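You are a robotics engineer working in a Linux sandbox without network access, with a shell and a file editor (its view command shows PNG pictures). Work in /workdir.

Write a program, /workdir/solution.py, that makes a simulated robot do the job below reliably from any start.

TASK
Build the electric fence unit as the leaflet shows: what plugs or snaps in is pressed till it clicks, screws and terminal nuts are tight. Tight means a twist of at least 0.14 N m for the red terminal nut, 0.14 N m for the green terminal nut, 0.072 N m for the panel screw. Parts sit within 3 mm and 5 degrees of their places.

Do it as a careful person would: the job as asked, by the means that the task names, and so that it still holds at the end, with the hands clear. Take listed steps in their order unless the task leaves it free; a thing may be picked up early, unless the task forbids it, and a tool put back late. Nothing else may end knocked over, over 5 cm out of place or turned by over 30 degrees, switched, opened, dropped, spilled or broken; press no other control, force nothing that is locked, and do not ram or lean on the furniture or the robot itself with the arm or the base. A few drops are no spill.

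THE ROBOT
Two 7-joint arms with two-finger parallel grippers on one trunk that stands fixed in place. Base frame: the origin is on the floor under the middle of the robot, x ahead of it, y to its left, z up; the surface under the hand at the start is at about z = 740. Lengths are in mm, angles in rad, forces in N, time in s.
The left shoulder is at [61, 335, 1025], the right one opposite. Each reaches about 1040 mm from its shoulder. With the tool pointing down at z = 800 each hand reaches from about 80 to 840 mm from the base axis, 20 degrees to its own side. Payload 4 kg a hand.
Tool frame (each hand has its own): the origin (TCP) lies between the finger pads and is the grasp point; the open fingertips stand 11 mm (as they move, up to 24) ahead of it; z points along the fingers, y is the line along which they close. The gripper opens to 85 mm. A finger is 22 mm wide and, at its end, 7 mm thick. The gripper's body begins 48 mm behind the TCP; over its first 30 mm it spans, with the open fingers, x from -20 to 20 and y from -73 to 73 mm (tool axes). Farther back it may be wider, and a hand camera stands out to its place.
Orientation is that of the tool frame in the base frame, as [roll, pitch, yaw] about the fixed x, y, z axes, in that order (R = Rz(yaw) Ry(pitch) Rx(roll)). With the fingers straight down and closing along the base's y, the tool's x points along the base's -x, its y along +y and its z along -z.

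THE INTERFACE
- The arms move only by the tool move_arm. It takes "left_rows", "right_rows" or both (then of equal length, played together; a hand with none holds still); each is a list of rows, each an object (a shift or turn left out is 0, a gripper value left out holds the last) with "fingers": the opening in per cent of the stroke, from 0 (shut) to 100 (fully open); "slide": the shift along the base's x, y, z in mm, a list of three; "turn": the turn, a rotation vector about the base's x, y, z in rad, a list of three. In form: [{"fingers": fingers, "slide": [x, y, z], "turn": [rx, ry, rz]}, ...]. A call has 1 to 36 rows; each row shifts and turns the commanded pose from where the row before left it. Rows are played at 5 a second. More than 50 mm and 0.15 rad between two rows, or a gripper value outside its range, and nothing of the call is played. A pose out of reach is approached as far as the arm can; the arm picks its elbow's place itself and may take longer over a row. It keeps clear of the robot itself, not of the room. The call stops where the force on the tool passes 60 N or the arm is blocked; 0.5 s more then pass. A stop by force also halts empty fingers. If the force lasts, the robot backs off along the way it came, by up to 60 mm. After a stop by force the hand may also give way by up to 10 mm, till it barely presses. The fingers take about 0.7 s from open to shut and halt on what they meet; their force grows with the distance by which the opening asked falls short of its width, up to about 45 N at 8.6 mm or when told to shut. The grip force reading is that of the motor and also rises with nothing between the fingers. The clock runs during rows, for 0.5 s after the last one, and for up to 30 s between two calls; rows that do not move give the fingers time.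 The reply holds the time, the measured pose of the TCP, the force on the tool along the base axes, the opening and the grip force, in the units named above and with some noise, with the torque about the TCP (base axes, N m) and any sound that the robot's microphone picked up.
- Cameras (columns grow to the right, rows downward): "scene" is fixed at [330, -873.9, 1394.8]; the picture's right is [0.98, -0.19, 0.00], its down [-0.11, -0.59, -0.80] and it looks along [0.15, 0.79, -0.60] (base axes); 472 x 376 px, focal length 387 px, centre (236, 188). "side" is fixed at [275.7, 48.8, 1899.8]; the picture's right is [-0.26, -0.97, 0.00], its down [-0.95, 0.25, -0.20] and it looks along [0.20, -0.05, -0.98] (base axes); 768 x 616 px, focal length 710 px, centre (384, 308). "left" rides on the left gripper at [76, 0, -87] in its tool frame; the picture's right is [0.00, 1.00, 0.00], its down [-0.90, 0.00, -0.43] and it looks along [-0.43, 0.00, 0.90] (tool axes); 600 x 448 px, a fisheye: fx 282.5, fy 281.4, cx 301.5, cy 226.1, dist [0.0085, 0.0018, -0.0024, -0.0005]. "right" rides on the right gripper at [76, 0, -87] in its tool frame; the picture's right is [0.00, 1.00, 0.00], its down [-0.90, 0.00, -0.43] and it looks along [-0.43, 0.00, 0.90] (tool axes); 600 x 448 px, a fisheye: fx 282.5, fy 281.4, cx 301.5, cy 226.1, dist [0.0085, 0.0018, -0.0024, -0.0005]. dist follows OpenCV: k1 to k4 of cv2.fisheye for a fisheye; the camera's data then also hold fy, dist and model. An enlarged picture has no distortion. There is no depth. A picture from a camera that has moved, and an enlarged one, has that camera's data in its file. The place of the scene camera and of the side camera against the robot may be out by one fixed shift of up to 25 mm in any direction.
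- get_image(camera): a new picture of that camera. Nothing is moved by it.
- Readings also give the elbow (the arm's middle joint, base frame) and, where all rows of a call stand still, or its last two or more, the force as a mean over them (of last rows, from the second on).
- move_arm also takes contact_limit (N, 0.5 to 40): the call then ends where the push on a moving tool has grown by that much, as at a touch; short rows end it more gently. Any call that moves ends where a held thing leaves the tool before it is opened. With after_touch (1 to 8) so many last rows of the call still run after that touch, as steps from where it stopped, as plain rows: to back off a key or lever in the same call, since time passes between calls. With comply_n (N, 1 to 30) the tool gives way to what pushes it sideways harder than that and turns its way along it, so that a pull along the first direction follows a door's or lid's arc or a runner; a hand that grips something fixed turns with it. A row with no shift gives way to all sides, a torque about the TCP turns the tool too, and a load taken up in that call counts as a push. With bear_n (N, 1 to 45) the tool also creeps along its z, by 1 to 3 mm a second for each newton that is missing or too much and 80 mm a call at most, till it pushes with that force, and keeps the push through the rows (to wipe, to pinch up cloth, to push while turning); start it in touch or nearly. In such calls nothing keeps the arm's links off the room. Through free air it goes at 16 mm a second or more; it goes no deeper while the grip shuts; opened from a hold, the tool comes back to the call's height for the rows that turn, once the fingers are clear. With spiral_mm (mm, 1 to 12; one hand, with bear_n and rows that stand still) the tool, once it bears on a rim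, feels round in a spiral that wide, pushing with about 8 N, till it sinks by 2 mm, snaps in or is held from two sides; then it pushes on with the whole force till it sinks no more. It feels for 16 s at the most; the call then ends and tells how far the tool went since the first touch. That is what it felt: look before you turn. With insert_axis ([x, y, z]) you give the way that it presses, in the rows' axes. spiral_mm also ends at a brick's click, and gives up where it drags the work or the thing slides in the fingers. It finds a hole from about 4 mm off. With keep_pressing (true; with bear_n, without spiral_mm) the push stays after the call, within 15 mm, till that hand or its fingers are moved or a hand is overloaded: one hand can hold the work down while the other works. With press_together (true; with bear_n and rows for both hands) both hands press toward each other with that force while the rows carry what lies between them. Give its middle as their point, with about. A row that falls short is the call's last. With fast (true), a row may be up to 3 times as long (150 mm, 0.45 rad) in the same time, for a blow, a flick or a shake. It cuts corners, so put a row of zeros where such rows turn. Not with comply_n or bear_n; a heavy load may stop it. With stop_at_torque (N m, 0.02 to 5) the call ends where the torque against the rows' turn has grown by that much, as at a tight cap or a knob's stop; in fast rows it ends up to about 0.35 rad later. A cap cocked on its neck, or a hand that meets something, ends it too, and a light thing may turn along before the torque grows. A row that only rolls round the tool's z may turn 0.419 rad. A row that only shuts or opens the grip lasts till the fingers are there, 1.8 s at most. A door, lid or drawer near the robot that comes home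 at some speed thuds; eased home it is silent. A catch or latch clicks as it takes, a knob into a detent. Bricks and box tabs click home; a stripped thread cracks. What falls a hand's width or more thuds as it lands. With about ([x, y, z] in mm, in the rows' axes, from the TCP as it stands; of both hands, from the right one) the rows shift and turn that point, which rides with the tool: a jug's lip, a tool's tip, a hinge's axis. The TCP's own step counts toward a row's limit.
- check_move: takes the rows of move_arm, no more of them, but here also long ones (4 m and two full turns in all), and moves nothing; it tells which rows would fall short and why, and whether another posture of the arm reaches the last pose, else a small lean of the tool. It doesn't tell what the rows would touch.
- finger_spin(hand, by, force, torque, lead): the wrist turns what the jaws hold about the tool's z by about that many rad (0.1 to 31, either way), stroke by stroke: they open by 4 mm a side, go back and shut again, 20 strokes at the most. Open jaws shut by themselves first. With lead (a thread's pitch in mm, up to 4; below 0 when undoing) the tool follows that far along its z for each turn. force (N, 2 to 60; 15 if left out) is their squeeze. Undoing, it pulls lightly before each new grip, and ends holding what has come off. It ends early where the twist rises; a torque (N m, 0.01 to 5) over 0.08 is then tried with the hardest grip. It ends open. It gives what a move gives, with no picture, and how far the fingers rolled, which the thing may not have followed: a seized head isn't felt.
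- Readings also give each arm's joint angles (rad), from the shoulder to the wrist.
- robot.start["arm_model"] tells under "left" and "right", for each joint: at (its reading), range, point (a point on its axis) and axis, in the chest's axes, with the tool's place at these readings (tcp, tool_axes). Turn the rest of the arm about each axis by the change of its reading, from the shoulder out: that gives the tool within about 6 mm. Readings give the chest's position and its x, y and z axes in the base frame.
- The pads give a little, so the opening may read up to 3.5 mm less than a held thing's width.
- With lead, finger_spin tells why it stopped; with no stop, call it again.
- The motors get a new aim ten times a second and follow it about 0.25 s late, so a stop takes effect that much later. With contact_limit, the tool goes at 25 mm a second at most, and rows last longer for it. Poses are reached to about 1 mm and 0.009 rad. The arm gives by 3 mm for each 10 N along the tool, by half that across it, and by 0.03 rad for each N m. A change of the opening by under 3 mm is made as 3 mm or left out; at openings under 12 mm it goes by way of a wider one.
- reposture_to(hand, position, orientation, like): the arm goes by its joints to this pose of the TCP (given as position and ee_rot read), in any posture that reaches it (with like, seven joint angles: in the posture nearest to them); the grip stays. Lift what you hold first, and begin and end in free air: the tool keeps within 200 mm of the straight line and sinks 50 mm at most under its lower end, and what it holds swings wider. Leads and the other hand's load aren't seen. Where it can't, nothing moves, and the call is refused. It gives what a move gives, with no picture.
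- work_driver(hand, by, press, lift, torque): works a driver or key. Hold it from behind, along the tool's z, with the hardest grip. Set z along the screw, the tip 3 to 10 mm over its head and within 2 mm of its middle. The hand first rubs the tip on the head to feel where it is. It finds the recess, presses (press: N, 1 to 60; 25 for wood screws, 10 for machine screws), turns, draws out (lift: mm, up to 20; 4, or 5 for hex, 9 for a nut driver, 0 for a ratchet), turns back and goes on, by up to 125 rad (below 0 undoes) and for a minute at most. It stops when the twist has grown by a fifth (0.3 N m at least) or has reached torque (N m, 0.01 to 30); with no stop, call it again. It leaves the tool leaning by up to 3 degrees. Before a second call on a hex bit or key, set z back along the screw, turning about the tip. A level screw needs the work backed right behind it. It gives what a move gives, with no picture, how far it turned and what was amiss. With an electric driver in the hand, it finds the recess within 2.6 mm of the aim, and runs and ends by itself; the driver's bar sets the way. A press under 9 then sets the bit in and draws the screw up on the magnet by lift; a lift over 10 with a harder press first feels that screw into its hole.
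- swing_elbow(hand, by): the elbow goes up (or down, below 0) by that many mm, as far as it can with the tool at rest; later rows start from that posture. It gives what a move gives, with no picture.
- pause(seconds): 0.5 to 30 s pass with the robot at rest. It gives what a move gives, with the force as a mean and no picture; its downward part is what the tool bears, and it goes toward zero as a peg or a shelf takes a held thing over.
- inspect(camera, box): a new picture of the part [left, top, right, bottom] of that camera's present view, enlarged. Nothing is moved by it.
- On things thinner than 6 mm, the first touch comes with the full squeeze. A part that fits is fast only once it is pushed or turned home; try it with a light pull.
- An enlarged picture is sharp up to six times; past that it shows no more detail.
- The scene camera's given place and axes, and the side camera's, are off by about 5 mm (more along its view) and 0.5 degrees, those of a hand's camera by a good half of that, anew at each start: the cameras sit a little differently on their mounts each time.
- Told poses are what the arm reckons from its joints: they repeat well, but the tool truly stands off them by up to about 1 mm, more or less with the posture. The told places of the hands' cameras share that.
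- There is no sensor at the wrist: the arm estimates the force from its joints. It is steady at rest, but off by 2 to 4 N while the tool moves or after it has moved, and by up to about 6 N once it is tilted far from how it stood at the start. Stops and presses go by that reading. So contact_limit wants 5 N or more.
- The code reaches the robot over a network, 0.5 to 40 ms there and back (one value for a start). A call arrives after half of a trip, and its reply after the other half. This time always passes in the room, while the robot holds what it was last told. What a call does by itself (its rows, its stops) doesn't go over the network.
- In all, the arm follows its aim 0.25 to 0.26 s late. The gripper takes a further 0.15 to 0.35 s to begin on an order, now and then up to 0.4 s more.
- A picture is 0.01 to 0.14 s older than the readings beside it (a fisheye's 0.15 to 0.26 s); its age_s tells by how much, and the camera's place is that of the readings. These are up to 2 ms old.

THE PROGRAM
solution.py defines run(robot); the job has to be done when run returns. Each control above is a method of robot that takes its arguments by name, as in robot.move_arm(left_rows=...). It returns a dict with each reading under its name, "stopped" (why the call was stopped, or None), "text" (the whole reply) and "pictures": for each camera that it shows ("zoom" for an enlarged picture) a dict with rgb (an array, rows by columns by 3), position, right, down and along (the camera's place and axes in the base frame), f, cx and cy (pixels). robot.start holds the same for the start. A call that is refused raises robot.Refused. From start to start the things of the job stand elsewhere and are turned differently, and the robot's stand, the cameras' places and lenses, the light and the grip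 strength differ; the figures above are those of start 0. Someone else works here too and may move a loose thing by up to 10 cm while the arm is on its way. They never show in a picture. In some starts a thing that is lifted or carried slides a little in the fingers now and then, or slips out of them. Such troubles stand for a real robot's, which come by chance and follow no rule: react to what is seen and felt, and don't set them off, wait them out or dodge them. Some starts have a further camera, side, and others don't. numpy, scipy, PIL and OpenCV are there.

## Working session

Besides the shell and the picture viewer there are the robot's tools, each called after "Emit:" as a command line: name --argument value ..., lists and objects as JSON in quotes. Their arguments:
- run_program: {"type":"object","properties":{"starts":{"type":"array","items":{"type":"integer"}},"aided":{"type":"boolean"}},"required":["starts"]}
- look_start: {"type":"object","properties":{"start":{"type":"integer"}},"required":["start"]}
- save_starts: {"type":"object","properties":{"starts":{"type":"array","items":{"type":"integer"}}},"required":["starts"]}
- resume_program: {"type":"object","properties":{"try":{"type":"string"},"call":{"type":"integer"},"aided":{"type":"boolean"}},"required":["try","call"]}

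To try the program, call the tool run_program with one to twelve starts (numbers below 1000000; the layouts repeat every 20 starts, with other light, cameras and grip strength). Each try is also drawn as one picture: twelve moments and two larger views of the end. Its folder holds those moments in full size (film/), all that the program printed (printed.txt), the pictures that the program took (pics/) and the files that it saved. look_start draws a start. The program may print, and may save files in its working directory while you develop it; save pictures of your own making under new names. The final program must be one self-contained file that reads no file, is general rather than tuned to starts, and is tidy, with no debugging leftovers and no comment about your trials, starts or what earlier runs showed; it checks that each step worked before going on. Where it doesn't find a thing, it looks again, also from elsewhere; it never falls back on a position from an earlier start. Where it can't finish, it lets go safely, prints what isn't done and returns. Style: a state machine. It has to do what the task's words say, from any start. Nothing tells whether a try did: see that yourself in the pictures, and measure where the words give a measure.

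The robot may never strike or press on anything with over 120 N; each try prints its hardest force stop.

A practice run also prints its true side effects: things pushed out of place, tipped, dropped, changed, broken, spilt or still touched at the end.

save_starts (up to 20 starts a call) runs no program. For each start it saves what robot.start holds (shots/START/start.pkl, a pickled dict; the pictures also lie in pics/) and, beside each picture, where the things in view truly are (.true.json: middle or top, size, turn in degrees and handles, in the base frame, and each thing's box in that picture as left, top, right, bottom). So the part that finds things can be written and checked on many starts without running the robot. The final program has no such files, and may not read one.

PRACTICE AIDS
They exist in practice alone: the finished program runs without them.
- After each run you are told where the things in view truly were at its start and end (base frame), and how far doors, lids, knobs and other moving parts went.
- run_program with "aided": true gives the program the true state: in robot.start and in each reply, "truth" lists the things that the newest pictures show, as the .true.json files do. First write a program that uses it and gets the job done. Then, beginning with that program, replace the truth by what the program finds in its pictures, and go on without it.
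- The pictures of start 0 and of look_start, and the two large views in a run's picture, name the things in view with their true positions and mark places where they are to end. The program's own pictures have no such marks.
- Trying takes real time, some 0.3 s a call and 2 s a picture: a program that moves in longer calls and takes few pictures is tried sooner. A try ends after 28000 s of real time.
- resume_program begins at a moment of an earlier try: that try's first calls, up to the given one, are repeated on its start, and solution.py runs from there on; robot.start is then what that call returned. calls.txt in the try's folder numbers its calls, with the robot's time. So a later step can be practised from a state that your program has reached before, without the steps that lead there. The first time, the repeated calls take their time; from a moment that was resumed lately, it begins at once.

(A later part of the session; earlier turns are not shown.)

```bash
cd /workdir && cat src/s40_arm* src/s50_find*
```

```text
# ----------------------------------------------------------------------------
# The arms
# ----------------------------------------------------------------------------

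POINTING_DOWN = pose(turn=(0, math.pi, 0))
WRIST_LENGTH = 309.5
UPPER_ARM, FOREARM = 420.6, 315.0
HIGHEST_ELBOW = (50.0, 417.6)
REACH = (262.0, 724.0)
STROKE = 85.0
CAMERA_PITCH = 0.445
NOMINAL_MOUNT = np.array([[0, -math.cos(CAMERA_PITCH), -math.sin(CAMERA_PITCH), 76.0],
                          [1, 0, 0, 0],
                          [0, -math.sin(CAMERA_PITCH), math.cos(CAMERA_PITCH), -87.5],
                          [0, 0, 0, 1]])
CLEAR_VIEW = (158, 4, 442, 288)


class Setback(Exception):
    """Something did not go as it should; the message says what."""


def tool_pose(position, yaw=0.0, lean=(0, 0, 0)):
    """The tool pointing down, turned by yaw (0: camera towards the robot), then leant."""
    return pose(position, lean) @ pose(turn=(0, 0, yaw)) @ POINTING_DOWN


def yaw_and_lean(T):
    """Inverse of tool_pose for the tool's orientation."""
    axis = np.array([T[1, 2], -T[0, 2], 0])
    lean = unit(axis) * math.atan2(np.linalg.norm(axis), -T[2, 2])
    return yaw_of(pose(turn=-lean) @ T @ POINTING_DOWN), lean


class Hand:
    """One arm with its gripper and camera: its last readings, and moves to absolute poses."""

    def __init__(self, robot, name):
        self.robot, self.name = robot, name
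        self.side = 1 if name == "left" else -1
        self.shoulder = np.array(robot.start["chest position"]) + robot.start["arm_model"][name]["point"][1]
        self.fisheye = Lens(robot.get_image(camera=name)["pictures"][name])
        self.mount = NOMINAL_MOUNT
        self.table_rgb = TABLE_RGB
        self.clicks = 0
        self.tangled = False
        self.read(robot.start)

    def read(self, reply):
        self.reply = reply
        self.pose = pose(reply[self.name + "_position"], Rotation.from_euler("xyz", reply[self.name + "_ee_rot"]).as_rotvec())
        self.force = np.array(reply[self.name + "_force"], float)
        self.opening = float(reply[self.name + "_grip_width"])
        self.elbow = np.array(reply[self.name + "_elbow"], float)
        joints = reply[self.name + "_joint angles"]
        self.tangled |= np.abs(joints[:5:2]).max() > 2.3 or "at its end" in reply.get("text", "")
        forearm = self.position - WRIST_LENGTH * self.pose[:3, 2] - self.elbow
        wound = math.atan2(forearm[1], forearm[0]) + self.side * (math.pi - joints[6])
        self.yaw = wound + wrap(yaw_and_lean(self.pose)[0] - wound)
        self.clicks += any(word in str(reply.get("heard")) for word in ("snap", "click"))
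        #D trace(self, reply)
        return reply

    @property
    def position(self):
        return self.pose[:3, 3].copy()

    def stretch(self, T):
        """Distance from the shoulder to the wrist when the tool is at T. It counts for less where the
        upper arm would stand nearly upright, as the shoulder's joints wind up there."""
        x, y, z = T[:3, 3] - WRIST_LENGTH * T[:3, 2] - self.shoulder
        room = math.dist((math.hypot(x, y), z), HIGHEST_ELBOW) - FOREARM
        return min(math.hypot(x, y, z), REACH[0] + 4 * room)

    def bearing(self, position):
        return math.atan2(position[1] - self.shoulder[1], position[0] - self.shoulder[0])

    def twist(self, T):
        """How far the last joint is from the middle of its range when the tool is at T."""
        return wrap(yaw_and_lean(T)[0] - self.bearing(T[:3, 3] - WRIST_LENGTH * T[:3, 2]) - math.pi)

    def winding(self, T):
        """T's yaw, counted so that the wrist stays within its range."""
        return self.bearing(T[:3, 3] - WRIST_LENGTH * T[:3, 2]) + self.side * math.pi + self.twist(T)

    def can_take(self, T):
        """Whether the arm, with its elbow up, can hold the tool at T."""
        wrist = T[:3, 3] - WRIST_LENGTH * T[:3, 2] - self.shoulder
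        length = np.linalg.norm(wrist)
        if not REACH[0] - 1 < self.stretch(T) < REACH[1] + 1:
            return False
        slope = math.asin(wrist[2] / length) - math.acos((FOREARM ** 2 + length ** 2 - UPPER_ARM ** 2) / (2 * FOREARM * length))
        forearm = math.cos(slope) * unit(wrist * (1, 1, 0)) + math.sin(slope) * UP
        return forearm @ T[:3, 2] > math.cos(1.9) and abs(self.twist(T)) < 2.85

    def within_reach(self, T, pivot=None, reach=REACH):
        """T, leant about a pivot (or its TCP) as far as it takes to bring the wrist within reach."""
        limit = np.clip(self.stretch(T), *reach)
        way = np.sign(self.stretch(T) - limit)
        if way == 0:
            return T
        pivot = T[:3, 3] if pivot is None else pivot
        axis = way * np.cross(unit((pivot - self.shoulder) * (1, 1, 0)), UP)
        low, high = 0.0, 1.0
        for _ in range(11):
            middle = (low + high) / 2
            beyond = way * (self.stretch(turned_about(T, pivot, middle * axis)) - limit) > 0
            low, high = (middle, high) if beyond else (low, middle)
        return turned_about(T, pivot, high * axis)

    def path(self, start, goal, start_yaw=None, goal_yaw=None, step=45.0):
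        """Poses along a straight line, with the yaw and the lean changing evenly; the shortest turn by default."""
        (yaw0, lean0), (yaw1, lean1) = yaw_and_lean(start), yaw_and_lean(goal)
        yaw0, yaw1 = (yaw0, yaw0 + wrap(yaw1 - yaw0)) if start_yaw is None else (start_yaw, goal_yaw)
        shift = goal[:3, 3] - start[:3, 3]
        stretches = (*REACH, self.stretch(start), self.stretch(goal))
        reach = (min(stretches) - 0.5, max(stretches) + 0.5)
        count = max(1, math.ceil(max(np.linalg.norm(shift) / step, abs(yaw1 - yaw0) / 0.135, np.linalg.norm(lean1 - lean0) / 0.135)))
        while True:
            poses = [self.within_reach(tool_pose(start[:3, 3] + s * shift, yaw0 + s * (yaw1 - yaw0), lean0 + s * (lean1 - lean0)),
                                       reach=reach) for s in np.arange(1, count + 1) / count]
            if max(np.linalg.norm(turn_between(a, b)) for a, b in zip([start] + poses, poses)) < 0.147:
                return poses
            count += 1 + count // 6

    def rows(self, poses):
        chain = [self.pose, *poses]
        return [{"slide": (b - a)[:3, 3].tolist(), "turn": turn_between(a, b).tolist()} for a, b in zip(chain, chain[1:])]

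    def can_follow(self, poses):
        some = poses[::-1][::len(poses) // 36 + 1][::-1]
        return "fall short" not in self.robot.check_move(**{self.name + "_rows": self.rows(some)})["text"]

    def play(self, poses, opening=None, rest=0, **options):
        """Plays one row for each pose, then `rest` still rows. True where nothing cut them short."""
        rows = self.rows(poses) + [{"slide": [0, 0, 0]} for _ in range(rest)]
        if opening is not None:
            rows[0]["fingers"] = float(np.clip(100 * opening / STROKE, 0, 100))
        for first in range(0, len(rows), 36):
            reply = self.read(self.robot.move_arm(**{self.name + "_rows": rows[first:first + 36]}, **options))
            if reply["stopped"] or "out of reach" in reply["text"]:
                return False
        return True

    def go(self, poses, opening=None, **options):
        """Plays poses that must all be reached."""
        if not self.play(poses, opening, **options):
            raise Setback(f"the {self.name} hand was stopped: {self.reply['stopped'] or 'out of reach'}")

    def column(self, T, start, end, step):
        """Poses straight over T, from one height of the TCP (left out) to another."""
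        heights = np.linspace(start, end, math.ceil(abs(end - start) / step) + 1)[1:]
        reach = (min(REACH[0], self.stretch(T)) - 3, max(REACH[1], self.stretch(T)) + 3)
        return [self.within_reach(shifted(T, (z - T[2, 3]) * UP), reach=reach) for z in heights]

    def rise(self, by, step=20.0):
        self.go(self.column(self.pose, self.position[2], self.position[2] + by, step))

    def back_off(self, by):
        """Rises as far as it can, and makes room with the elbow where a joint is at its end."""
        top = self.position[2] + by
        for _ in range(3):
            if self.position[2] > top - 2 or self.play(self.column(self.pose, self.position[2], top, 12)):
                return
            self.raise_elbow()

    def descend(self, goal, slow=0.0, limit=9.0):
        """Goes straight down to a pose, gently over the last `slow` mm. False where it touches something first."""
        top = self.position[2]
        near = min(goal[2, 3] + slow, top)
        poses = self.column(goal, top, near, 5.0) + self.column(goal, near, goal[2, 3], 1.5)
        return top < goal[2, 3] + 0.5 or self.play(poses, contact_limit=limit)

    def fly(self, goal, relief, opening=None, load=None):
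        """Goes to a pose, or as near over it as is clear of the things on the table; first up, if need be.
        `load` are points of what the hand holds, in the tool's frame."""
        if self.tangled:
            self.unwind()
        widths = {round(self.opening), round(self.opening if opening is None else opening)}
        points = np.vstack([gripper_points(width)[0][::2] for width in widths] + ([] if load is None else [load]))

        def raised(T, level):
            return self.within_reach(shifted(T, max(level - T[2, 3], 0) * UP))

        def across(start, level, step):
            end = raised(goal, level)
            return self.path(start, end, self.yaw, self.winding(end), step)

        level = min(self.position[2], goal[2, 3])
        while level < TABLE + 400:
            start = raised(self.pose, level)
            lack = 10 + max(relief.over(carry(T, points), 12) for T in [start, *across(start, level, 15)])
            if lack <= 0:
                break
            level += max(lack, 5)
        if level > self.position[2] + 1:
            self.rise(level - self.position[2], 30 if load is None else 18)
        self.go(across(self.pose, level, 45 if load is None else 30), opening, rest=2)

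    def unwind(self):
        """Goes up into free air, and there into a posture in which each joint has room."""
        height = TABLE + 350
        self.back_off(height - self.position[2])
        if self.position[2] > TABLE + 250:
            self.read(self.robot.reposture_to(hand=self.name, position=[480, self.shoulder[1], height],
                                              orientation=[math.pi, 0, 0], like=[0, 0.25, 0, 1.45, 0, 1.45, 0]))
        self.tangled = False

    def press(self, force, **options):
        """Pushes straight down with this force."""
        self.play([], rest=6, bear_n=force, insert_axis=[0, 0, -1], **options)

    def spin(self, **options):
        return self.read(self.robot.finger_spin(hand=self.name, **options))

    def raise_elbow(self):
        self.read(self.robot.swing_elbow(hand=self.name, by=300))

    def trim(self, goal):
        """Brings the tool exactly over a pose nearby. The arm leaves out tiny steps, so it goes by a detour."""
        goal = self.within_reach(shifted(goal, max(self.position[2] - goal[2, 3], 0) * UP), reach=(REACH[0] - 3, REACH[1] + 3))
        for _ in range(3):
            miss, turn = goal[:3, 3] - self.position, np.linalg.norm(turn_between(self.pose, goal))
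            if np.linalg.norm(miss[:2]) < 0.7 and abs(miss[2]) < 1.5 and turn < 0.3 * DEG:
                return
            detour = turned_about(goal, goal[:3, 3], UP * (1.2 * DEG if turn > 0.15 * DEG else 0))
            self.go(self.path(self.pose, shifted(detour, (0, 1.5, 3)), step=15) + [goal], rest=2)

    def grip(self, opening):
        self.play([], opening, rest=1)
        return self.opening

    def look(self, points=None, blockers=(), box=None):
        """A picture; enlarged to a box, or to just hold `points`, if given. The arm must be at rest."""
        if points is not None:
            uv = self.fisheye.project(carry(inverse(self.pose @ self.mount), points))
            low, high = (np.clip(bound, 40, self.fisheye.size - 40) for bound in (uv.min(0), uv.max(0)))
            half = np.maximum((high - low) / 2, 40)
            box = (*np.maximum((low + high) / 2 - half, 0), *np.minimum((low + high) / 2 + half, self.fisheye.size))
        if box is None:
            picture = self.robot.get_image(camera=self.name)["pictures"][self.name]
        else:
            picture = self.robot.inspect(camera=self.name, box=[int(v) for v in box])["pictures"]["zoom"]
        axes = np.stack([picture["right"], picture["down"], picture["along"]], 1)
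        tool = pose(self.position, Rotation.from_matrix(axes @ NOMINAL_MOUNT[:3, :3].T).as_rotvec())
        table_rgb = table_colour(np.asarray(picture["rgb"]))
        self.table_rgb = self.table_rgb if table_rgb is None else table_rgb
        fingers = (gripper_model(round(self.opening), False), tool)
        return View(picture, tool @ self.mount, [*blockers, fingers], self.table_rgb, tool)

    def look_at(self, model, T, border, blockers=()):
        """An enlarged picture of a model at a pose, with a border round it."""
        corners = itertools.product(*zip(model.low - (border, border, 0), model.high + (border, border, 0)))
        return self.look(carry(T, list(corners)), blockers)

    def viewpoint(self, target, distance, twist=0.0, lean=(0, 0, 0), aside=0.16):
        """The tool's pose from which the camera has `target` in the middle of its clear view."""
        T = tool_pose((0, 0, 0), self.bearing(target) + math.pi + twist, lean)
        sight = carry(T, NOMINAL_MOUNT[:3, 3] + distance * unit((-aside, 0, 1)))
        return self.within_reach(shifted(T, target - sight), np.asarray(target, float), (REACH[0] + 20, REACH[1] - 10))
# ----------------------------------------------------------------------------
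# Finding things in pictures
# ----------------------------------------------------------------------------

def render(view, model, T, samples=22):
    """A grid of pixel places round a model, and the solid that each one shows (-1 for none)."""
    uv = view.project(carry(T, model.corners))
    step = (uv.max(0) - uv.min(0)).max() / samples
    grid = np.stack(np.meshgrid(*(np.arange(a - 3.5 * step, b + 4 * step, step) for a, b in zip(uv.min(0), uv.max(0)))), -1)
    back = inverse(T)
    depth, solid = model.cast(carry(back, view.eye), view.ray(grid.reshape(-1, 2)) @ back[:3, :3].T)
    return grid, np.where(np.isfinite(depth), solid, -1).reshape(grid.shape[:2])


def agreement(view, model, grid, solid):
    """0 to 1: how far a rendered model has its colours in the picture, with bare ground round it."""
    matches, weights = [], []
    colours = np.array([s.colour for s in model.solids] + ["any"])[solid]
    for colour in set(colours.ravel()) - {"any"}:
        matches.append(view.has_colour(colour, grid[colours == colour]).mean())
        weights.append(math.sqrt((colours == colour).sum()))
    inside = (solid >= 0).astype(np.uint8)
    ring = grid[cv2.dilate(inside, np.ones((7, 7))) > cv2.dilate(inside, np.ones((3, 3)))]
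    alike = np.any([view.has_colour(colour, ring) for colour in set(colours.ravel()) - {"any"}], 0)
    apart = np.where(view.has_colour("ground", ring), 1, 0.5 * ~alike).mean()
    return np.average(matches, weights=weights) * (0.2 + 0.8 * apart) if matches else 0.0


def clear_views(views, model, T, most=3):
    """The views that show the model best: unhidden, near and from above."""
    corners = carry(T, model.corners[::max(len(model.corners) // 24, 1)])
    centre = carry(T, model.middle)
    rated = [(view.open_to(corners).mean(), view) for view in views]
    best = max([share for share, _ in rated] + [0.5])
    shown = [view for share, view in rated if share >= best - 0.15]
    return sorted(shown, key=lambda view: view.mm_per_pixel(centre) / unit(view.eye - centre)[2])[:most]


def examine(views, kind, T, slack=4.0):
    """Fits a part that lies about at T. Gives its pose and a score from 0 to 1."""
    views = clear_views(views, kind.model, T)
    if not views:
        return T, 0.0
    spin = 0.2 if len(kind.yaws(T, 1)) > 1 else 0
    tilt = 0.004 if lean_of(T) < 0.03 or len(views) < 2 else 0.02
    T = search_pose(views, kind.model, T, (slack, slack, 0, spin))
    T, share = fit_pose(views, kind.model, T, (3, 3, 0.7, tilt, tilt, spin), 1.0)
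    colour = np.mean([agreement(view, kind.model, *render(view, kind.model, T)) for view in views])
    return T, colour * math.sqrt(share)


def blobs(view, mask):
    """The middle and the pixels of each separate patch of a mask that lies wholly in the view."""
    mask = cv2.morphologyEx(mask.astype(np.uint8), cv2.MORPH_OPEN, np.ones((3, 3)))
    mask = cv2.morphologyEx(mask, cv2.MORPH_CLOSE, np.ones((3, 3)))
    count, labels, stats, middles = cv2.connectedComponentsWithStats(mask)
    for k in range(1, count):
        x, y, width, height, area = stats[k]
        if area >= 20 and view.lens.shows(np.array([(x, y), (x + width, y + height)]), 1).all():
            yield middles[k], np.argwhere(labels[y:y + height, x:x + width] == k)[:, ::-1] + (x, y)


def leads(view, kinds):
    """(kind, middle) for the patches that have about a kind's size and colours: of what is not ground,
    of what is neither ground nor white, and of what has the kind's own colours."""
    things = [*blobs(view, ~view.mask("ground")), *blobs(view, ~view.mask("ground", "white"))]
    for kind in kinds:
        small, medium, large = np.sort(kind.size)
        coloured = view.mask(*kind.colours)
        for middle, pixels in [*things, *blobs(view, coloured)]:
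            area = len(pixels) * view.mm_per_pixel(view.on_level(middle, TABLE + 15)) ** 2
            if 0.3 * small * medium < area < 2.4 * medium * large and coloured[view.index(pixels)].mean() > 0.5:
                yield kind, middle


def guess_poses(view, kind, middle, rest):
    """(score, pose) for each turn of a part that rests in a given way, as it would explain a blob; the best first."""
    guesses = []
    for yaw in kind.yaws(rest, math.pi / 8):
        T = flat_pose(0, 0, 0, yaw) @ rest
        centre = carry(T, kind.model.middle)
        T = shifted(T, view.on_level(middle, centre[2]) - centre)
        grid, solid = render(view, kind.model, T, 14)
        off = middle - grid[solid >= 0].mean(0)
        guesses.append((agreement(view, kind.model, grid + off, solid),
                        shifted(T, view.on_level(middle + off, centre[2]) - view.on_level(middle, centre[2]))))
    return sorted(guesses, key=lambda guess: -guess[0])


def settle(views, kind, T):
    """Tries all the ways in which a part that is about at T may rest. Gives the pose that accounts for
    the most edges, and its score."""
    grid, solid = render(views[0], kind.model, T)
    best = (0.0, T, 0.0)
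    for rest in kind.rests:
        for _, guess in guess_poses(views[0], kind, grid[solid >= 0].mean(0), rest)[:4]:
            found, score = examine(views, kind, guess, 6.0)
            edges = sum(Outline(view, kind.model, found).expected for view in views)
            hovering = abs(carry(found, kind.model.corners)[:, 2].min() - carry(rest, kind.model.corners)[:, 2].min())
            worth = score * edges ** 0.25 * math.exp(-max(hovering - 1.5, 0) / 5)
            #D note('    rest', round(lean_of(rest) / DEG), 'score', round(score, 2), 'edges', edges, 'z', round(hovering, 1), 'worth', round(worth, 2))
            best = max(best, (worth, found, score), key=lambda fit: fit[0])
    return best[1:]


def sightings(views, kinds, fallen):
    """(score, kind, pose) for all that looks like one of the kinds, standing, or also fallen over."""
    found, tried = [], []
    steepest_first = sorted(((view, *lead) for view in views for lead in leads(view, kinds)), key=lambda lead: lead[0].ray(lead[2])[2])
    for view, kind, middle in steepest_first:
        place = view.on_level(middle, TABLE + 15)
        earlier = [(seen, at, score) for other, seen, at, score in tried if other is kind and np.linalg.norm(at - place) < 20]
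        if len(earlier) >= 5 or any(score > 0.65 or (seen is view and np.linalg.norm(at - place) < 1.5) for seen, at, score in earlier):
            continue
        score, T = max((guess_poses(view, kind, middle, rest)[0] for rest in kind.rests[:None if fallen else 1]),
                       key=lambda guess: guess[0])
        if score > 0.4:
            T, score = examine(views, kind, T)
            found.append((score, kind, T))
        tried.append((kind, view, place, score))
    return found


def white_rectangles(views, size, z, most=4):
    """Poses, on the table, of the places that look like a white rectangle of this size at height z."""
    cell = 4.0
    points = np.stack(np.meshgrid(np.arange(100, 1100, cell), np.arange(-800, 800, cell), [z], indexing="ij"), -1)[:, :, 0]
    white, seen = np.zeros((2, *points.shape[:2]), np.float32)
    for view in views:
        shown = view.open_to(points.reshape(-1, 3)).reshape(seen.shape)
        white[shown] += view.has_colour("metal", view.project(points[shown])) - 0.5
        seen += shown
    white /= np.maximum(seen, 1)
    a, b = np.meshgrid(*[np.arange(-45, 46) * cell] * 2, indexing="ij")
    yaws = np.arange(0, math.pi, math.pi / 24)
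    response = []
    for yaw in yaws:
        out = np.maximum(np.abs(a * math.cos(yaw) + b * math.sin(yaw)) - size[0] / 2,
                         np.abs(b * math.cos(yaw) - a * math.sin(yaw)) - size[1] / 2)
        inner, outer = out < 0, (out >= 0) & (out < 24)
        response.append(cv2.filter2D(white, -1, inner / inner.sum() - outer / outer.sum()))
    response = np.array(response)
    for _ in range(most):
        k, i, j = np.unravel_index(response.argmax(), response.shape)
        yield flat_pose(*points[i, j, :2], TABLE, yaws[k])
        response[:, max(i - 15, 0):i + 15, max(j - 15, 0):j + 15] = -1


def find_white_box(views, model, size, z):
    """The pose of the housing or the panel, and the share of its edges that shows there."""
    best = (None, 0.0)
    for guess in white_rectangles(views, size, TABLE + z):
        for T in (guess, guess @ flat_pose(0, 0, 0, math.pi)):
            chosen = clear_views(views, model, T)
            if chosen:
                T = search_pose(chosen, model, T, (20, 20, 0, 0.15))
                best = max(best, fit_pose(chosen, model, T, (4, 4, 4, 0.01, 0.01, 0.02), 3.0), key=lambda fit: fit[1])
    return best


def calibrate(views, housing):
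    """The housing's pose and the camera's mount that make one hand's views of the housing agree,
    and by how many mm the views still differ."""
    rim, mount = pose((0, 0, RIM)), NOMINAL_MOUNT
    for span in ((14, 14, 12, 0.05), (3, 3, 3, 0.01)):
        seen = []
        for view in views:
            view.camera = view.tool @ mount
            T = search_pose([view], HOUSING.model, housing, span)
            T, _ = fit_pose([view], HOUSING.model, T, (5, 5, 5, 0.02, 0.02, 0.02))
            seen.append(inverse(view.camera) @ T @ rim)

        def unpack(x):
            return flat_pose(x[0], x[1], TABLE + x[2], x[3]), NOMINAL_MOUNT @ pose(x[4:7], x[7:])

        def misses(x):
            T, mount = unpack(x)
            found = [view.tool @ mount @ one for view, one in zip(views, seen)]
            apart = [np.r_[(F - T @ rim)[:3, 3] / 0.4, turn_between(T, F) / 0.002] for F in found]
            return np.r_[np.ravel(apart), x[2] / 0.5, x[4:] / (2, 2, 4, 0.004, 0.004, 0.004)]

        fit = least_squares(misses, np.r_[housing[:2, 3], 0, yaw_of(housing), np.zeros(6)], loss="soft_l1", f_scale=2)
        housing, mount = unpack(fit.x)
    return housing, mount, 0.4 * np.abs(fit.fun[:-7].reshape(-1, 6)[:, :3]).max()


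def blade_evidence(view, T):
    """How much better a relay's blade fits a view's edges at pose T than a quarter turn from it."""
    view = view.behind([(RELAY_BODY, T)])
    totals = []
    for turn in (0, math.pi / 2):
        outline = Outline(view, RELAY_BLADE, T @ flat_pose(0, 0, 0, turn), 2.0, 0.5)
        places = outline.uv[:, None] + np.linspace(-0.4, 0.4, 5)[:, None] / outline.scale * outline.normals[:, None]
        contrast = view.contrast(places, outline.normals[:, None], 1.0).max(1)
        totals.append((contrast / (contrast + 10) - 0.3).sum() * 2 * outline.scale)
    return totals[0] - totals[1]


def fit_in_hand(view, kind, T):
    """The pose of a held part that is thought to be at T, and the share of its edges that shows there. Between
    the pads it can slide and swivel. One camera tells little of how far off a small part is, so that is weighed
    against where it was gripped, and where its weight would have drawn it."""
    model, pads = kind.model, view.tool[:3, [2, 0, 1]]
    fits = [fit_pose([view], model, search_pose([view], model, T, span, pads), (2, 2, 1, 0.02, 0.015, swivel), axes=pads)
            for span, swivel in (((1.5, 3, 1.5, 0), 0.02), ((10, 7, 0, 0.2), 0.05))]
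    found, share = fits[int(fits[1][1] > fits[0][1] + 0.07)]
    middle = carry(found, model.middle)
    blur = 0.2 * np.linalg.norm(middle - view.eye) / np.sort(kind.size)[1]
    farther = np.linspace(-8, 8, 161)[:, None] * unit(middle - view.eye)
    slide = middle + farther - carry(T, model.middle)
    aside, down = np.linalg.norm(slide[:, :2], axis=1), slide[:, 2]
    doubt = ((farther ** 2).sum(1) / blur ** 2 + np.minimum((aside / 0.9) ** 2, 7 + (aside / 4) ** 2)
             + np.minimum((down / 0.6) ** 2, 5 + (down / 5) ** 2))
    #D note('  in hand', slide[doubt.argmin()], 'raw', round(slide[80, 2], 1), turn_between(T, found) / DEG, round(fits[0][1], 2), round(fits[1][1], 2))
    return shifted(found, farther[doubt.argmin()]), share
```

```bash
cd /workdir && cat src/s60_bench* src/s70_plan*
```

```text
# ----------------------------------------------------------------------------
# What stands where on the table
# ----------------------------------------------------------------------------

MAP_CORNER = np.array([0.0, -1000.0])
MAP_SHAPE = (1200, 2000)
CELL = 4
CELLS = MAP_CORNER + CELL * (np.moveaxis(np.indices((MAP_SHAPE[0] // CELL, MAP_SHAPE[1] // CELL)), 0, -1) + 0.5)


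def fill_hull(image, places, value):
    """Fills the convex hull of some (column, row) places."""
    corners = np.round(8 * np.clip(places, -4000, 4000)).astype(np.int32)
    cv2.fillConvexPoly(image, cv2.convexHull(corners), value, shift=3)


def read_view(view, placed):
    """For each pixel: down to which height over the table its line of sight is known to be free (255: none),
    and whether it shows something unknown."""
    ground = view.mask("ground")
    free, known = np.where(ground, 0, 255).astype(np.uint8), np.zeros(ground.shape, np.uint8)
    for model, T in placed + view.blockers:
        for solid in model.solids:
            corners = carry(T, solid.corners)
            if view.lens.shows(view.project(corners), -300).any():
                shape = np.zeros_like(known)
                fill_hull(shape, view.project(corners), 1)
                known |= shape
                shown = (shape > 0) if solid.colour == "any" else (shape > 0) & (view.mask(solid.colour) | ground)
                free[shown] = np.maximum(free[shown] % 255, int(np.clip(corners[:, 2].max() - TABLE, 0, 254)))
    return cv2.dilate(free, np.ones((3, 3))), (cv2.dilate(known, np.ones((7, 7))) == 0) & ~ground


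def scan_ground(views, placed):
    """For each cell: whether it is on the green table, and how high something unknown may stand on it.
    An unknown thing is what shows in the pictures, is none of the placed things, and that no view sees past."""
    readings = [(view, *read_view(view, placed)) for view in views]

    def votes(cells, z):
        points = np.column_stack([CELLS[cells], np.full(cells.sum(), z)])
        counts = np.zeros((len(points), 3), int)
        for view, free, strange in readings:
            uv = view.project(points)
            at = view.index(uv)
            counts += np.stack([view.has_colour("table", uv), free[at] < z - TABLE, strange[at]], 1) & view.lens.shows(uv)[:, None]
        maps = np.zeros((3, *cells.shape), int)
        maps[:, cells] = counts.T
        return maps

    green = (votes(np.ones(CELLS.shape[:2], bool), TABLE)[0] >= 2).astype(np.uint8)
    table = np.zeros_like(green)
    fill_hull(table, np.argwhere(cv2.morphologyEx(green, cv2.MORPH_OPEN, np.ones((5, 5))))[:, ::-1], 1)
    heights = np.full(table.shape, TABLE, np.float32)
    cells = cv2.dilate(cv2.erode(table, np.ones((7, 7))), np.ones((1, 101))) > 0
    for z in (4, 10, 16, 22, 28, 36, 46, 58, 70, 85, 100, 115):
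        _, past, strange = votes(cells, TABLE + z)
        filled = (past == 0) & (strange >= 2)
        heights[filled] = TABLE + (1.1 * z + 4 if z < 115 else 300)
        if z >= 22:
            cells = cv2.dilate(filled.astype(np.uint8), np.ones((3, 3))) > 0
    return table, np.minimum(heights, TABLE + standing_limit(heights > TABLE))


def standing_limit(footprints):
    """How high things with these footprints can stand: by their thickness, and leaning back from their fronts."""
    solid = ndimage.binary_fill_holes(ndimage.binary_closing(footprints, np.ones((3, 3))) | footprints)
    labels, count = ndimage.label(solid)
    thickness = np.r_[0, ndimage.maximum(ndimage.distance_transform_edt(solid), labels, np.arange(1, count + 1))]
    rows = np.arange(len(solid))[:, None]
    from_front = rows - np.maximum.accumulate(np.where(solid, 0, rows), 0)
    return np.minimum(20 + 2.5 * CELL * thickness[labels], 32 + 2 * CELL * from_front).astype(np.float32)


class Relief:
    """The height of all that stands on the table, for each square millimetre, in tenths of a millimetre."""

    def __init__(self, placed, unknown):
        heights = np.full(MAP_SHAPE, 10 * TABLE, np.int16)
        pieces = [carry(T, solid.corners) for model, T in placed for solid in model.solids]
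        for corners in sorted(pieces, key=lambda corners: corners[:, 2].max()):
            fill_hull(heights, (corners[:, :2] - MAP_CORNER)[:, ::-1], round(10 * corners[:, 2].max()))
        self.widened = {0: np.maximum(heights, (10 * unknown).astype(np.int16).repeat(CELL, 0).repeat(CELL, 1))}

    def over(self, points, margin):
        """How far the things within `margin` of some points stand over them, at the most."""
        if margin not in self.widened:
            disc = cv2.getStructuringElement(cv2.MORPH_ELLIPSE, (2 * margin + 1,) * 2)
            self.widened[margin] = cv2.dilate(self.widened[0], disc)
        i, j = np.clip(np.round(points[:, :2] - MAP_CORNER), 0, np.subtract(MAP_SHAPE, 1)).astype(int).T
        return float((self.widened[margin][i, j] / 10 - points[:, 2]).max())


class Part:
    """A part that lies loose. It is not `sure` while it may have fallen over unseen."""

    def __init__(self, kind, T, sure):
        self.kind, self.pose, self.sure = kind, T, sure

    @property
    def middle(self):
        return carry(self.pose, self.kind.model.middle)

    @property
    def fallen(self):
        return lean_of(self.pose) > 0.5


class Bench:
    """The housing, the parts that are fitted (in its frame), the loose parts and all the rest."""

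    def __init__(self):
        self.housing = None
        self.fitted = [(HOUSING, np.eye(4))]
        self.loose = []
        self.false_leads = []
        self.rack = None
        self.table = np.zeros(CELLS.shape[:2], np.uint8)
        self.unknown = np.full(CELLS.shape[:2], TABLE, np.float32)
        self.clutter = np.zeros(CELLS.shape[:2], bool)

    def seat_of(self, kind):
        return next(T for other, T in self.fitted if other is kind)

    def pose_of(self, kind):
        return self.housing @ self.seat_of(kind)

    def unit(self):
        """(model, pose) for the housing and all that is fitted to it."""
        return [] if self.housing is None else [(kind.model, self.housing @ T) for kind, T in self.fitted]

    def placed(self, without=None):
        """(model, pose) for all the known things."""
        loose = [(part.kind.model, part.pose) for part in self.loose if part is not without]
        return self.unit() + loose + ([] if self.rack is None else [(RACK, self.rack)])

    def around(self, part):
        """The known things that may hide a part."""
        return [(model, T) for model, T in self.placed(part) if model.gap(carry(inverse(T), [part.middle]))[0] < 100]

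    def relief(self, without=None, caution=1.0):
        """The relief without one loose part. The heights of the unknown things are upper bounds;
        for the low ones among them, `caution` is the share of that bound to reckon with."""
        labels, _ = ndimage.label(self.unknown > TABLE)
        tall = np.isin(labels, labels[self.unknown > TABLE + 130])
        return Relief(self.placed(without), TABLE + (self.unknown - TABLE) * np.where(tall, 1, caution))

    def doubt(self, kind, T):
        """What speaks against a sighting: something else has stood there from the start, or it has proved false before."""
        middle = carry(T, kind.model.middle)
        i, j = np.clip((middle[:2] - MAP_CORNER) // CELL, 0, np.subtract(self.clutter.shape, 1)).astype(int)
        in_vain = sum(other.kind is kind and np.linalg.norm(other.middle - middle) < 12 for other in self.false_leads)
        return 0.2 * self.clutter[i, j] + 0.08 * in_vain

    def find_parts(self, views, wanted, fallen):
        """Adds the missing parts that show in the views. `wanted` lists a kind for each part that is yet to be fitted."""
        def missing(kind):
            return wanted.count(kind) > sum(part.kind is kind for part in self.loose)

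        views = [view.behind(self.unit()) for view in views]
        if missing(PANEL):
            T, share = find_white_box(views, PANEL.model, (178, 248), PANEL_TOP)
            if share > 0.4:
                self.loose.append(Part(PANEL, T, True))
        views = [view.behind([(PANEL.model, part.pose) for part in self.loose if part.kind is PANEL]) for view in views]
        kinds = [kind for kind in dict.fromkeys(wanted) if missing(kind) and kind is not PANEL]
        found = [(score - self.doubt(kind, T), Part(kind, T, not fallen)) for score, kind, T in sightings(views, kinds, fallen)]
        for score, part in sorted(found, key=lambda one: -one[0]):
            taken = any(model.gap(carry(inverse(T), [part.middle]))[0] < 2.5 for model, T in self.placed())
            #D note('sighting', part.kind.name, part.middle, round(lean_of(part.pose) / DEG), round(score, 2), 'doubt', self.doubt(part.kind, part.pose), 'taken' if taken else '') if fallen else None
            if score > 0.3 and missing(part.kind) and not taken:
                self.loose.append(part)
                #D note('stock', part.kind.name, part.pose[:3, 3], round(yaw_of(part.pose) / DEG), round(lean_of(part.pose) / DEG), round(score, 2))
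        if self.rack is None:
            self.rack = next((shifted(part.pose, -RACK_SLOT * UP) for part in self.loose if part.kind is YELLOW_FUSE and not part.fallen), None)

    def take_stock(self, views, wide_views, wanted):
        """Notes all that a survey's views show. Once the table has been surveyed, parts may also have fallen over."""
        for part in list(self.loose):
            if part.kind is PANEL or examine([view.behind(self.unit()) for view in views], part.kind, part.pose)[1] < 0.3:
                self.loose.remove(part)
        again = self.table.any()
        self.find_parts(views, wanted, again)
        self.table, self.unknown = scan_ground(views + wide_views, self.placed())
        self.clutter = self.clutter if again else self.unknown > TABLE

    def free_spots(self, relief, radius):
        """(place, room) for places on the green table that have more room round them than `radius`."""
        clear = (relief.widened[0][::CELL, ::CELL] <= 10 * (TABLE + 1)) & (self.table > 0)
        room = CELL * cv2.distanceTransform(clear.astype(np.uint8), cv2.DIST_L2, 3)[::5, ::5]
        return list(zip(CELLS[::5, ::5][room > radius], room[room > radius]))
# ----------------------------------------------------------------------------
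# Choosing a hand and a grasp
# ----------------------------------------------------------------------------

TOP_PITCHES = (0, 6, -6, 12, -12, 20, -20, 30, -30, 40, -40)
SIDE_PITCHES = (180, *(sign * pitch for pitch in (35, 45, 55, 70, 90, 125, 135, 145) for sign in (1, -1)))
OPEN_TO_TAKE = 8.0
OPEN_TO_LEAVE = 5.0
STOPOVER_COST = 15.0
# Room beside the hand, room under it, and what it costs to have no more than that.
MARGINS = ((6, 3.0, 0.0), (3, 2.0, 1.5), (1, 1.0, 5.0))


def clearance_cost(relief, T, opening):
    """The cost of how near the hand, at pose T, comes to the things beside it; None where it hits them."""
    points, behind = gripper_points(opening)
    points = carry(T, points)
    for beside, under, cost in MARGINS:
        if relief.over(points - np.where(behind, under, 0.4)[:, None] * UP, beside) <= 0:
            return cost
    return None


class Grasp:
    """The tool's pose in a part's frame, the width between the pads, and how much of that may be lost
    as the part turns between them."""

    def __init__(self, tool, width, give, cost):
        self.tool, self.width, self.give, self.cost = tool, width, give, cost

    def fits(self, opening):
        return -4 - self.give < opening - self.width < 2.5


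def vary_grip(kind, grip, pitches, offsets, cost, give=0.0):
    """The grasps that a grip allows at which nothing but the pads touches the part."""
    flips = (0, math.pi) if kind.symmetry == 1 else (0,)
    for (rank, depth), pitch, offset, flip in itertools.product(enumerate(grip.depths), pitches, offsets, flips):
        tool = (flat_pose(*grip.point, grip.heading - math.pi / 2 + flip) @ pose(turn=(0, pitch * DEG, 0))
                @ POINTING_DOWN @ pose((offset, 0, depth - tip_length(grip.width))))
        gaps = [kind.model.gap(carry(tool, gripper_points(grip.width + more)[0])).min() for more in (3, OPEN_TO_TAKE)]
        if gaps[0] > 0.8 and gaps[1] > 1.5:
            yield Grasp(tool, grip.width, give, cost + 0.8 * rank + (offset / 5.5) ** 2)


@functools.lru_cache(None)
def top_grasps(kind, thorough=False):
    """The usual grasps from above; or many more, for a part that stands in a tight place."""
    pitches, offsets = (range(-54, 55, 3), (0, 5, -5, 9, -9)) if thorough else (TOP_PITCHES, (0, 6, -6))
    return [grasp for choice, grip in enumerate(kind.grips) for grasp in vary_grip(kind, grip, pitches, offsets, 0.5 * choice + thorough)]


@functools.lru_cache(None)
def skew_grasps(kind):
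    """Grasps from above, across a part's corners: good enough to lift it out of a tight place."""
    grip, grasps = kind.grips[0], []
    upper = kind.model.corners[kind.model.corners[:, 2] > grip.point[2] - grip.depths[0]]
    for heading in np.delete(np.arange(12), [0, 6]) * math.pi / 12 if kind.symmetry == 2 else ():
        width = round(np.ptp(upper[:, :2] @ (math.cos(heading), math.sin(heading))), 1)
        if width + OPEN_TO_TAKE < STROKE:
            skewed = Grip(heading, width, grip.point[2], (grip.depths[0], 0.5, -1))
            grasps += vary_grip(kind, skewed, range(-45, 46, 3), (0, 8, -8), 3, max(width - min(grip.width for grip in kind.grips), 1))
    return grasps


@functools.lru_cache(None)
def side_grasps(kind):
    """Grasps at the waist, across the way in which the part has fallen, by which it can be tipped up again.
    A thin part lies so low that slanting fingers reach it only with their corners."""
    depths, offsets, pitches = (7, 4, 2), (0, 4, -4, 7, -7), SIDE_PITCHES
    if kind.size.min() < 8:
        depths, offsets, pitches = (4, 1.4), (0, 9.6, -9.6), (*SIDE_PITCHES, 25, -25)
    grips = [Grip(heading + math.pi / 2, round(kind.size[int(heading == X)], 1), kind.waist, depths) for heading in kind.headings]
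    return [grasp for grip in grips for grasp in vary_grip(kind, grip, pitches, offsets, 1)]


class Plan:
    """Which hand takes a part by which grasp, from which pose of it to which, for which step."""

    def __init__(self, hand, grasp, start, goal, step, cost):
        self.hand, self.grasp, self.start, self.goal, self.step, self.cost = hand, grasp, start, goal, step, cost

    def route(self):
        """The tool's way, roughly, from where it is now."""
        hand, poses = self.hand, []
        last, yaw = hand.pose, hand.yaw
        for T in (self.start @ self.grasp.tool, self.goal @ self.grasp.tool):
            above = hand.within_reach(shifted(T, 100 * UP))
            poses += hand.path(last, above, yaw, hand.winding(above))[::-1][::4][::-1] + [T, above]
            last, yaw = above, hand.winding(above)
        return poses


def plans_between(starts, goals, step=None):
    """The plans that join two sets of holds, the best first."""
    plans = [Plan(*key, start, goals[key][1], step, key[1].cost + cost + goals[key][0])
             for key, (cost, start) in starts.items() if key in goals]
    return sorted(plans, key=lambda plan: plan.cost)


def cost_between(starts, goals):
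    return min((key[1].cost + cost + goals[key][0] for key, (cost, _) in starts.items() if key in goals), default=math.inf)


class Planner:
    """Finds the ways to bring a loose part to its seat."""

    def __init__(self, hands, bench, part, caution, thorough):
        self.hands, self.bench, self.part, self.kind = hands, bench, part, part.kind
        self.relief = bench.relief(part, caution)
        usual = top_grasps(part.kind) + (side_grasps(part.kind) if part.fallen else [])
        self.grasps = top_grasps(part.kind, True) + skew_grasps(part.kind) if thorough and not part.fallen else usual
        self.takes = self.holds(part.pose)
        self.grasps = list(dict.fromkeys([*usual, *(grasp for _, grasp in self.takes)]))

    def holds(self, T, opening=OPEN_TO_TAKE, lift=20.0, steepest=66.0):
        """The ways to hold the part at pose T and to raise it straight by `lift`: for each (hand, grasp)
        the cost and the pose, of those that are the same for this part, to take it by."""
        found = {}
        for grasp, turn in itertools.product(self.grasps, self.kind.turns):
            tool = T @ turn @ grasp.tool
            lean = math.acos(np.clip(-tool[2, 2], -1, 1)) / DEG
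            if abs(tool[2, 1]) > 0.1 or lean > steepest:
                continue
            hands = [hand for hand in self.hands if hand.can_take(tool) and hand.can_take(shifted(tool, lift * UP))]
            cost = clearance_cost(self.relief, tool, grasp.width + opening) if hands else None
            for hand in hands if cost is not None else ():
                strain = cost + lean / 14 * (1 + (lean / 50) ** 2) + 0.08 * hand.twist(tool) ** 2 + (hand.stretch(tool) / REACH[1]) ** 8
                if strain < found.get((hand, grasp), (math.inf,))[0]:
                    found[hand, grasp] = (strain, T @ turn)
        return found

    def seat_holds(self, step):
        """The ways to hold the part where it is let go over its seat."""
        found = {}
        for rank, height in enumerate(step.let_go):
            T = shifted(self.bench.pose_of(step.parent) @ step.seat, height * UP)
            for key, (cost, goal) in self.holds(T, 0 if step.narrow else OPEN_TO_LEAVE, step.hover - height + 5, step.steepest).items():
                if not key[1].give and cost + 2.5 * rank < found.get(key, (math.inf,))[0]:
                    found[key] = (cost + 2.5 * rank, goal)
        return found

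    def table_steps(self, crews, rests, most=6):
        """For some free places of the table that both crews of hands reach well, the best first:
        steps that set the part down there, resting and turned in various ways."""
        def awkwardness(spot, room):
            T = tool_pose((*spot, TABLE + 40))
            return max(min(abs(hand.stretch(T) - 480) for hand in crew) for crew in crews) - 3 * self.part.fallen * min(room, 90)

        model, tried = self.kind.model, []
        poses = [flat_pose(0, 0, 0, yaw) @ rest for rest in rests for yaw in self.kind.yaws(rest, math.pi / 4)]
        poses = [shifted(T, carry(T, model.middle) * (-1, -1, 0)) for T in poses]
        outline = model.edge_points(6.0)
        spots = self.bench.free_spots(self.relief, self.kind.size[:2].min() / 2 + 25)
        for spot, _ in sorted(spots, key=lambda spot: awkwardness(*spot)):
            if len(tried) < most and all(np.linalg.norm(spot - other) > 60 for other in tried):
                seats = [shifted(T, (*spot, 0)) for T in poses]
                steps = [Step(self.kind, None, seat, 0, 25) for seat in seats if self.relief.over(carry(seat, outline), 12) <= 1]
                if steps:
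                    tried.append(spot)
                    yield steps

    def stopovers(self, seats):
        """Plans to free places of the table from which the part can go on to its seat, if need be by being
        tipped further up there. A part that has fallen may be laid on its side, too."""
        rests = [flat_pose(0, 0, TABLE)]
        if self.part.fallen:
            lying = [rest for rest in self.kind.rests if abs(lean_of(rest) - math.pi / 2) < 0.3]
            rests = lying if self.kind.rests[0][2, 3] > TABLE else rests + lying
        for steps in self.table_steps([{hand for hand, _ in holds} for holds in (self.takes, seats)], rests):
            there = {step: self.holds(step.seat) for step in steps}
            to_go = {step: cost_between(there[step], seats) for step in steps}
            for _ in range(2):
                to_go = {step: min(to_go[step], *(STOPOVER_COST + cost_between(there[step], there[other]) + to_go[other] for other in steps))
                         for step in steps}
            plans = [plan for step in steps if to_go[step] < math.inf for plan in plans_between(self.takes, there[step], step)[:2]]
            yield from sorted(plans, key=lambda plan: plan.cost + to_go[plan.step])[:4]

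    def tumbles(self):
        """Plans that set a part that lies awkwardly down askew, so that it falls on its side."""
        rests = [shifted(tipped(self.kind.model, heading, 2.15), 8 * UP) for heading in self.kind.headings]
        for steps in self.table_steps([{hand for hand, _ in self.takes}], rests, 2):
            plans = [plan for step in steps for plan in plans_between(self.takes, self.holds(step.seat), step)]
            yield from sorted(plans, key=lambda plan: plan.cost)[:4]

    def plans(self, step, dislike):
        """The plans for a step, the best first: to the seat at one go, then by way of a stopover."""
        seats = self.seat_holds(step)
        direct = plans_between(self.takes, seats, step)
        #D note('  holds', len(self.takes), len(seats), len(direct))
        yield from sorted(direct, key=lambda plan: plan.cost + dislike(plan))[:8]
        if self.takes and seats:
            yield from self.stopovers(seats)
            if self.part.fallen:
                yield from self.tumbles()


def slant_viewpoints(hands, relief, target, slant):
    """(hand, pose) pairs, the best first, from which a camera has a clear view of a point at about this slant."""
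    found = []
    for distance, hand, twist in itertools.product((220, 280, 340), hands, np.arange(-7, 8) * 0.37):
        azimuth = hand.bearing(target) + twist
        T = hand.viewpoint(target, distance, twist, (1.12 - slant) * np.array([-math.sin(azimuth), math.cos(azimuth), 0]), 0.42)
        way = unit(carry(T, hand.mount[:3, 3]) - target)
        if abs(math.asin(way[2]) - slant) < 0.36 * slant and hand.can_take(T):
            sight = target + way * np.arange(15, distance, 3)[:, None]
            if relief.over(sight, 6) < 0 and relief.over(carry(T, gripper_points(STROKE)[0]), 12) < -10:
                found.append((distance / 100 + abs(abs(twist) - 1.7) + hands.index(hand) * 3, hand, T))
    return [(hand, T) for _, hand, T in sorted(found, key=lambda option: option[0])]


def pushing_poses(hands, relief, point):
    """(hand, pose) pairs, the best first, at which the shut fingertips lie on a point and are clear of all else."""
    found = []
    for hand, twist in itertools.product(hands, np.arange(-10, 11) * 0.26):
        T = tool_pose(point + tip_length(0) * UP, hand.bearing(point) + math.pi + twist)
        T = hand.within_reach(T, point, (REACH[0], REACH[1] - 15))
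        cost = clearance_cost(relief, shifted(T, 2 * UP), 0)
        if cost is not None and hand.can_take(T):
            found.append((cost + 20 * np.linalg.norm(yaw_and_lean(T)[1]) + 0.1 * twist ** 2 + hands.index(hand), hand, T))
    return [(hand, T) for _, hand, T in sorted(found, key=lambda option: option[0])]
```

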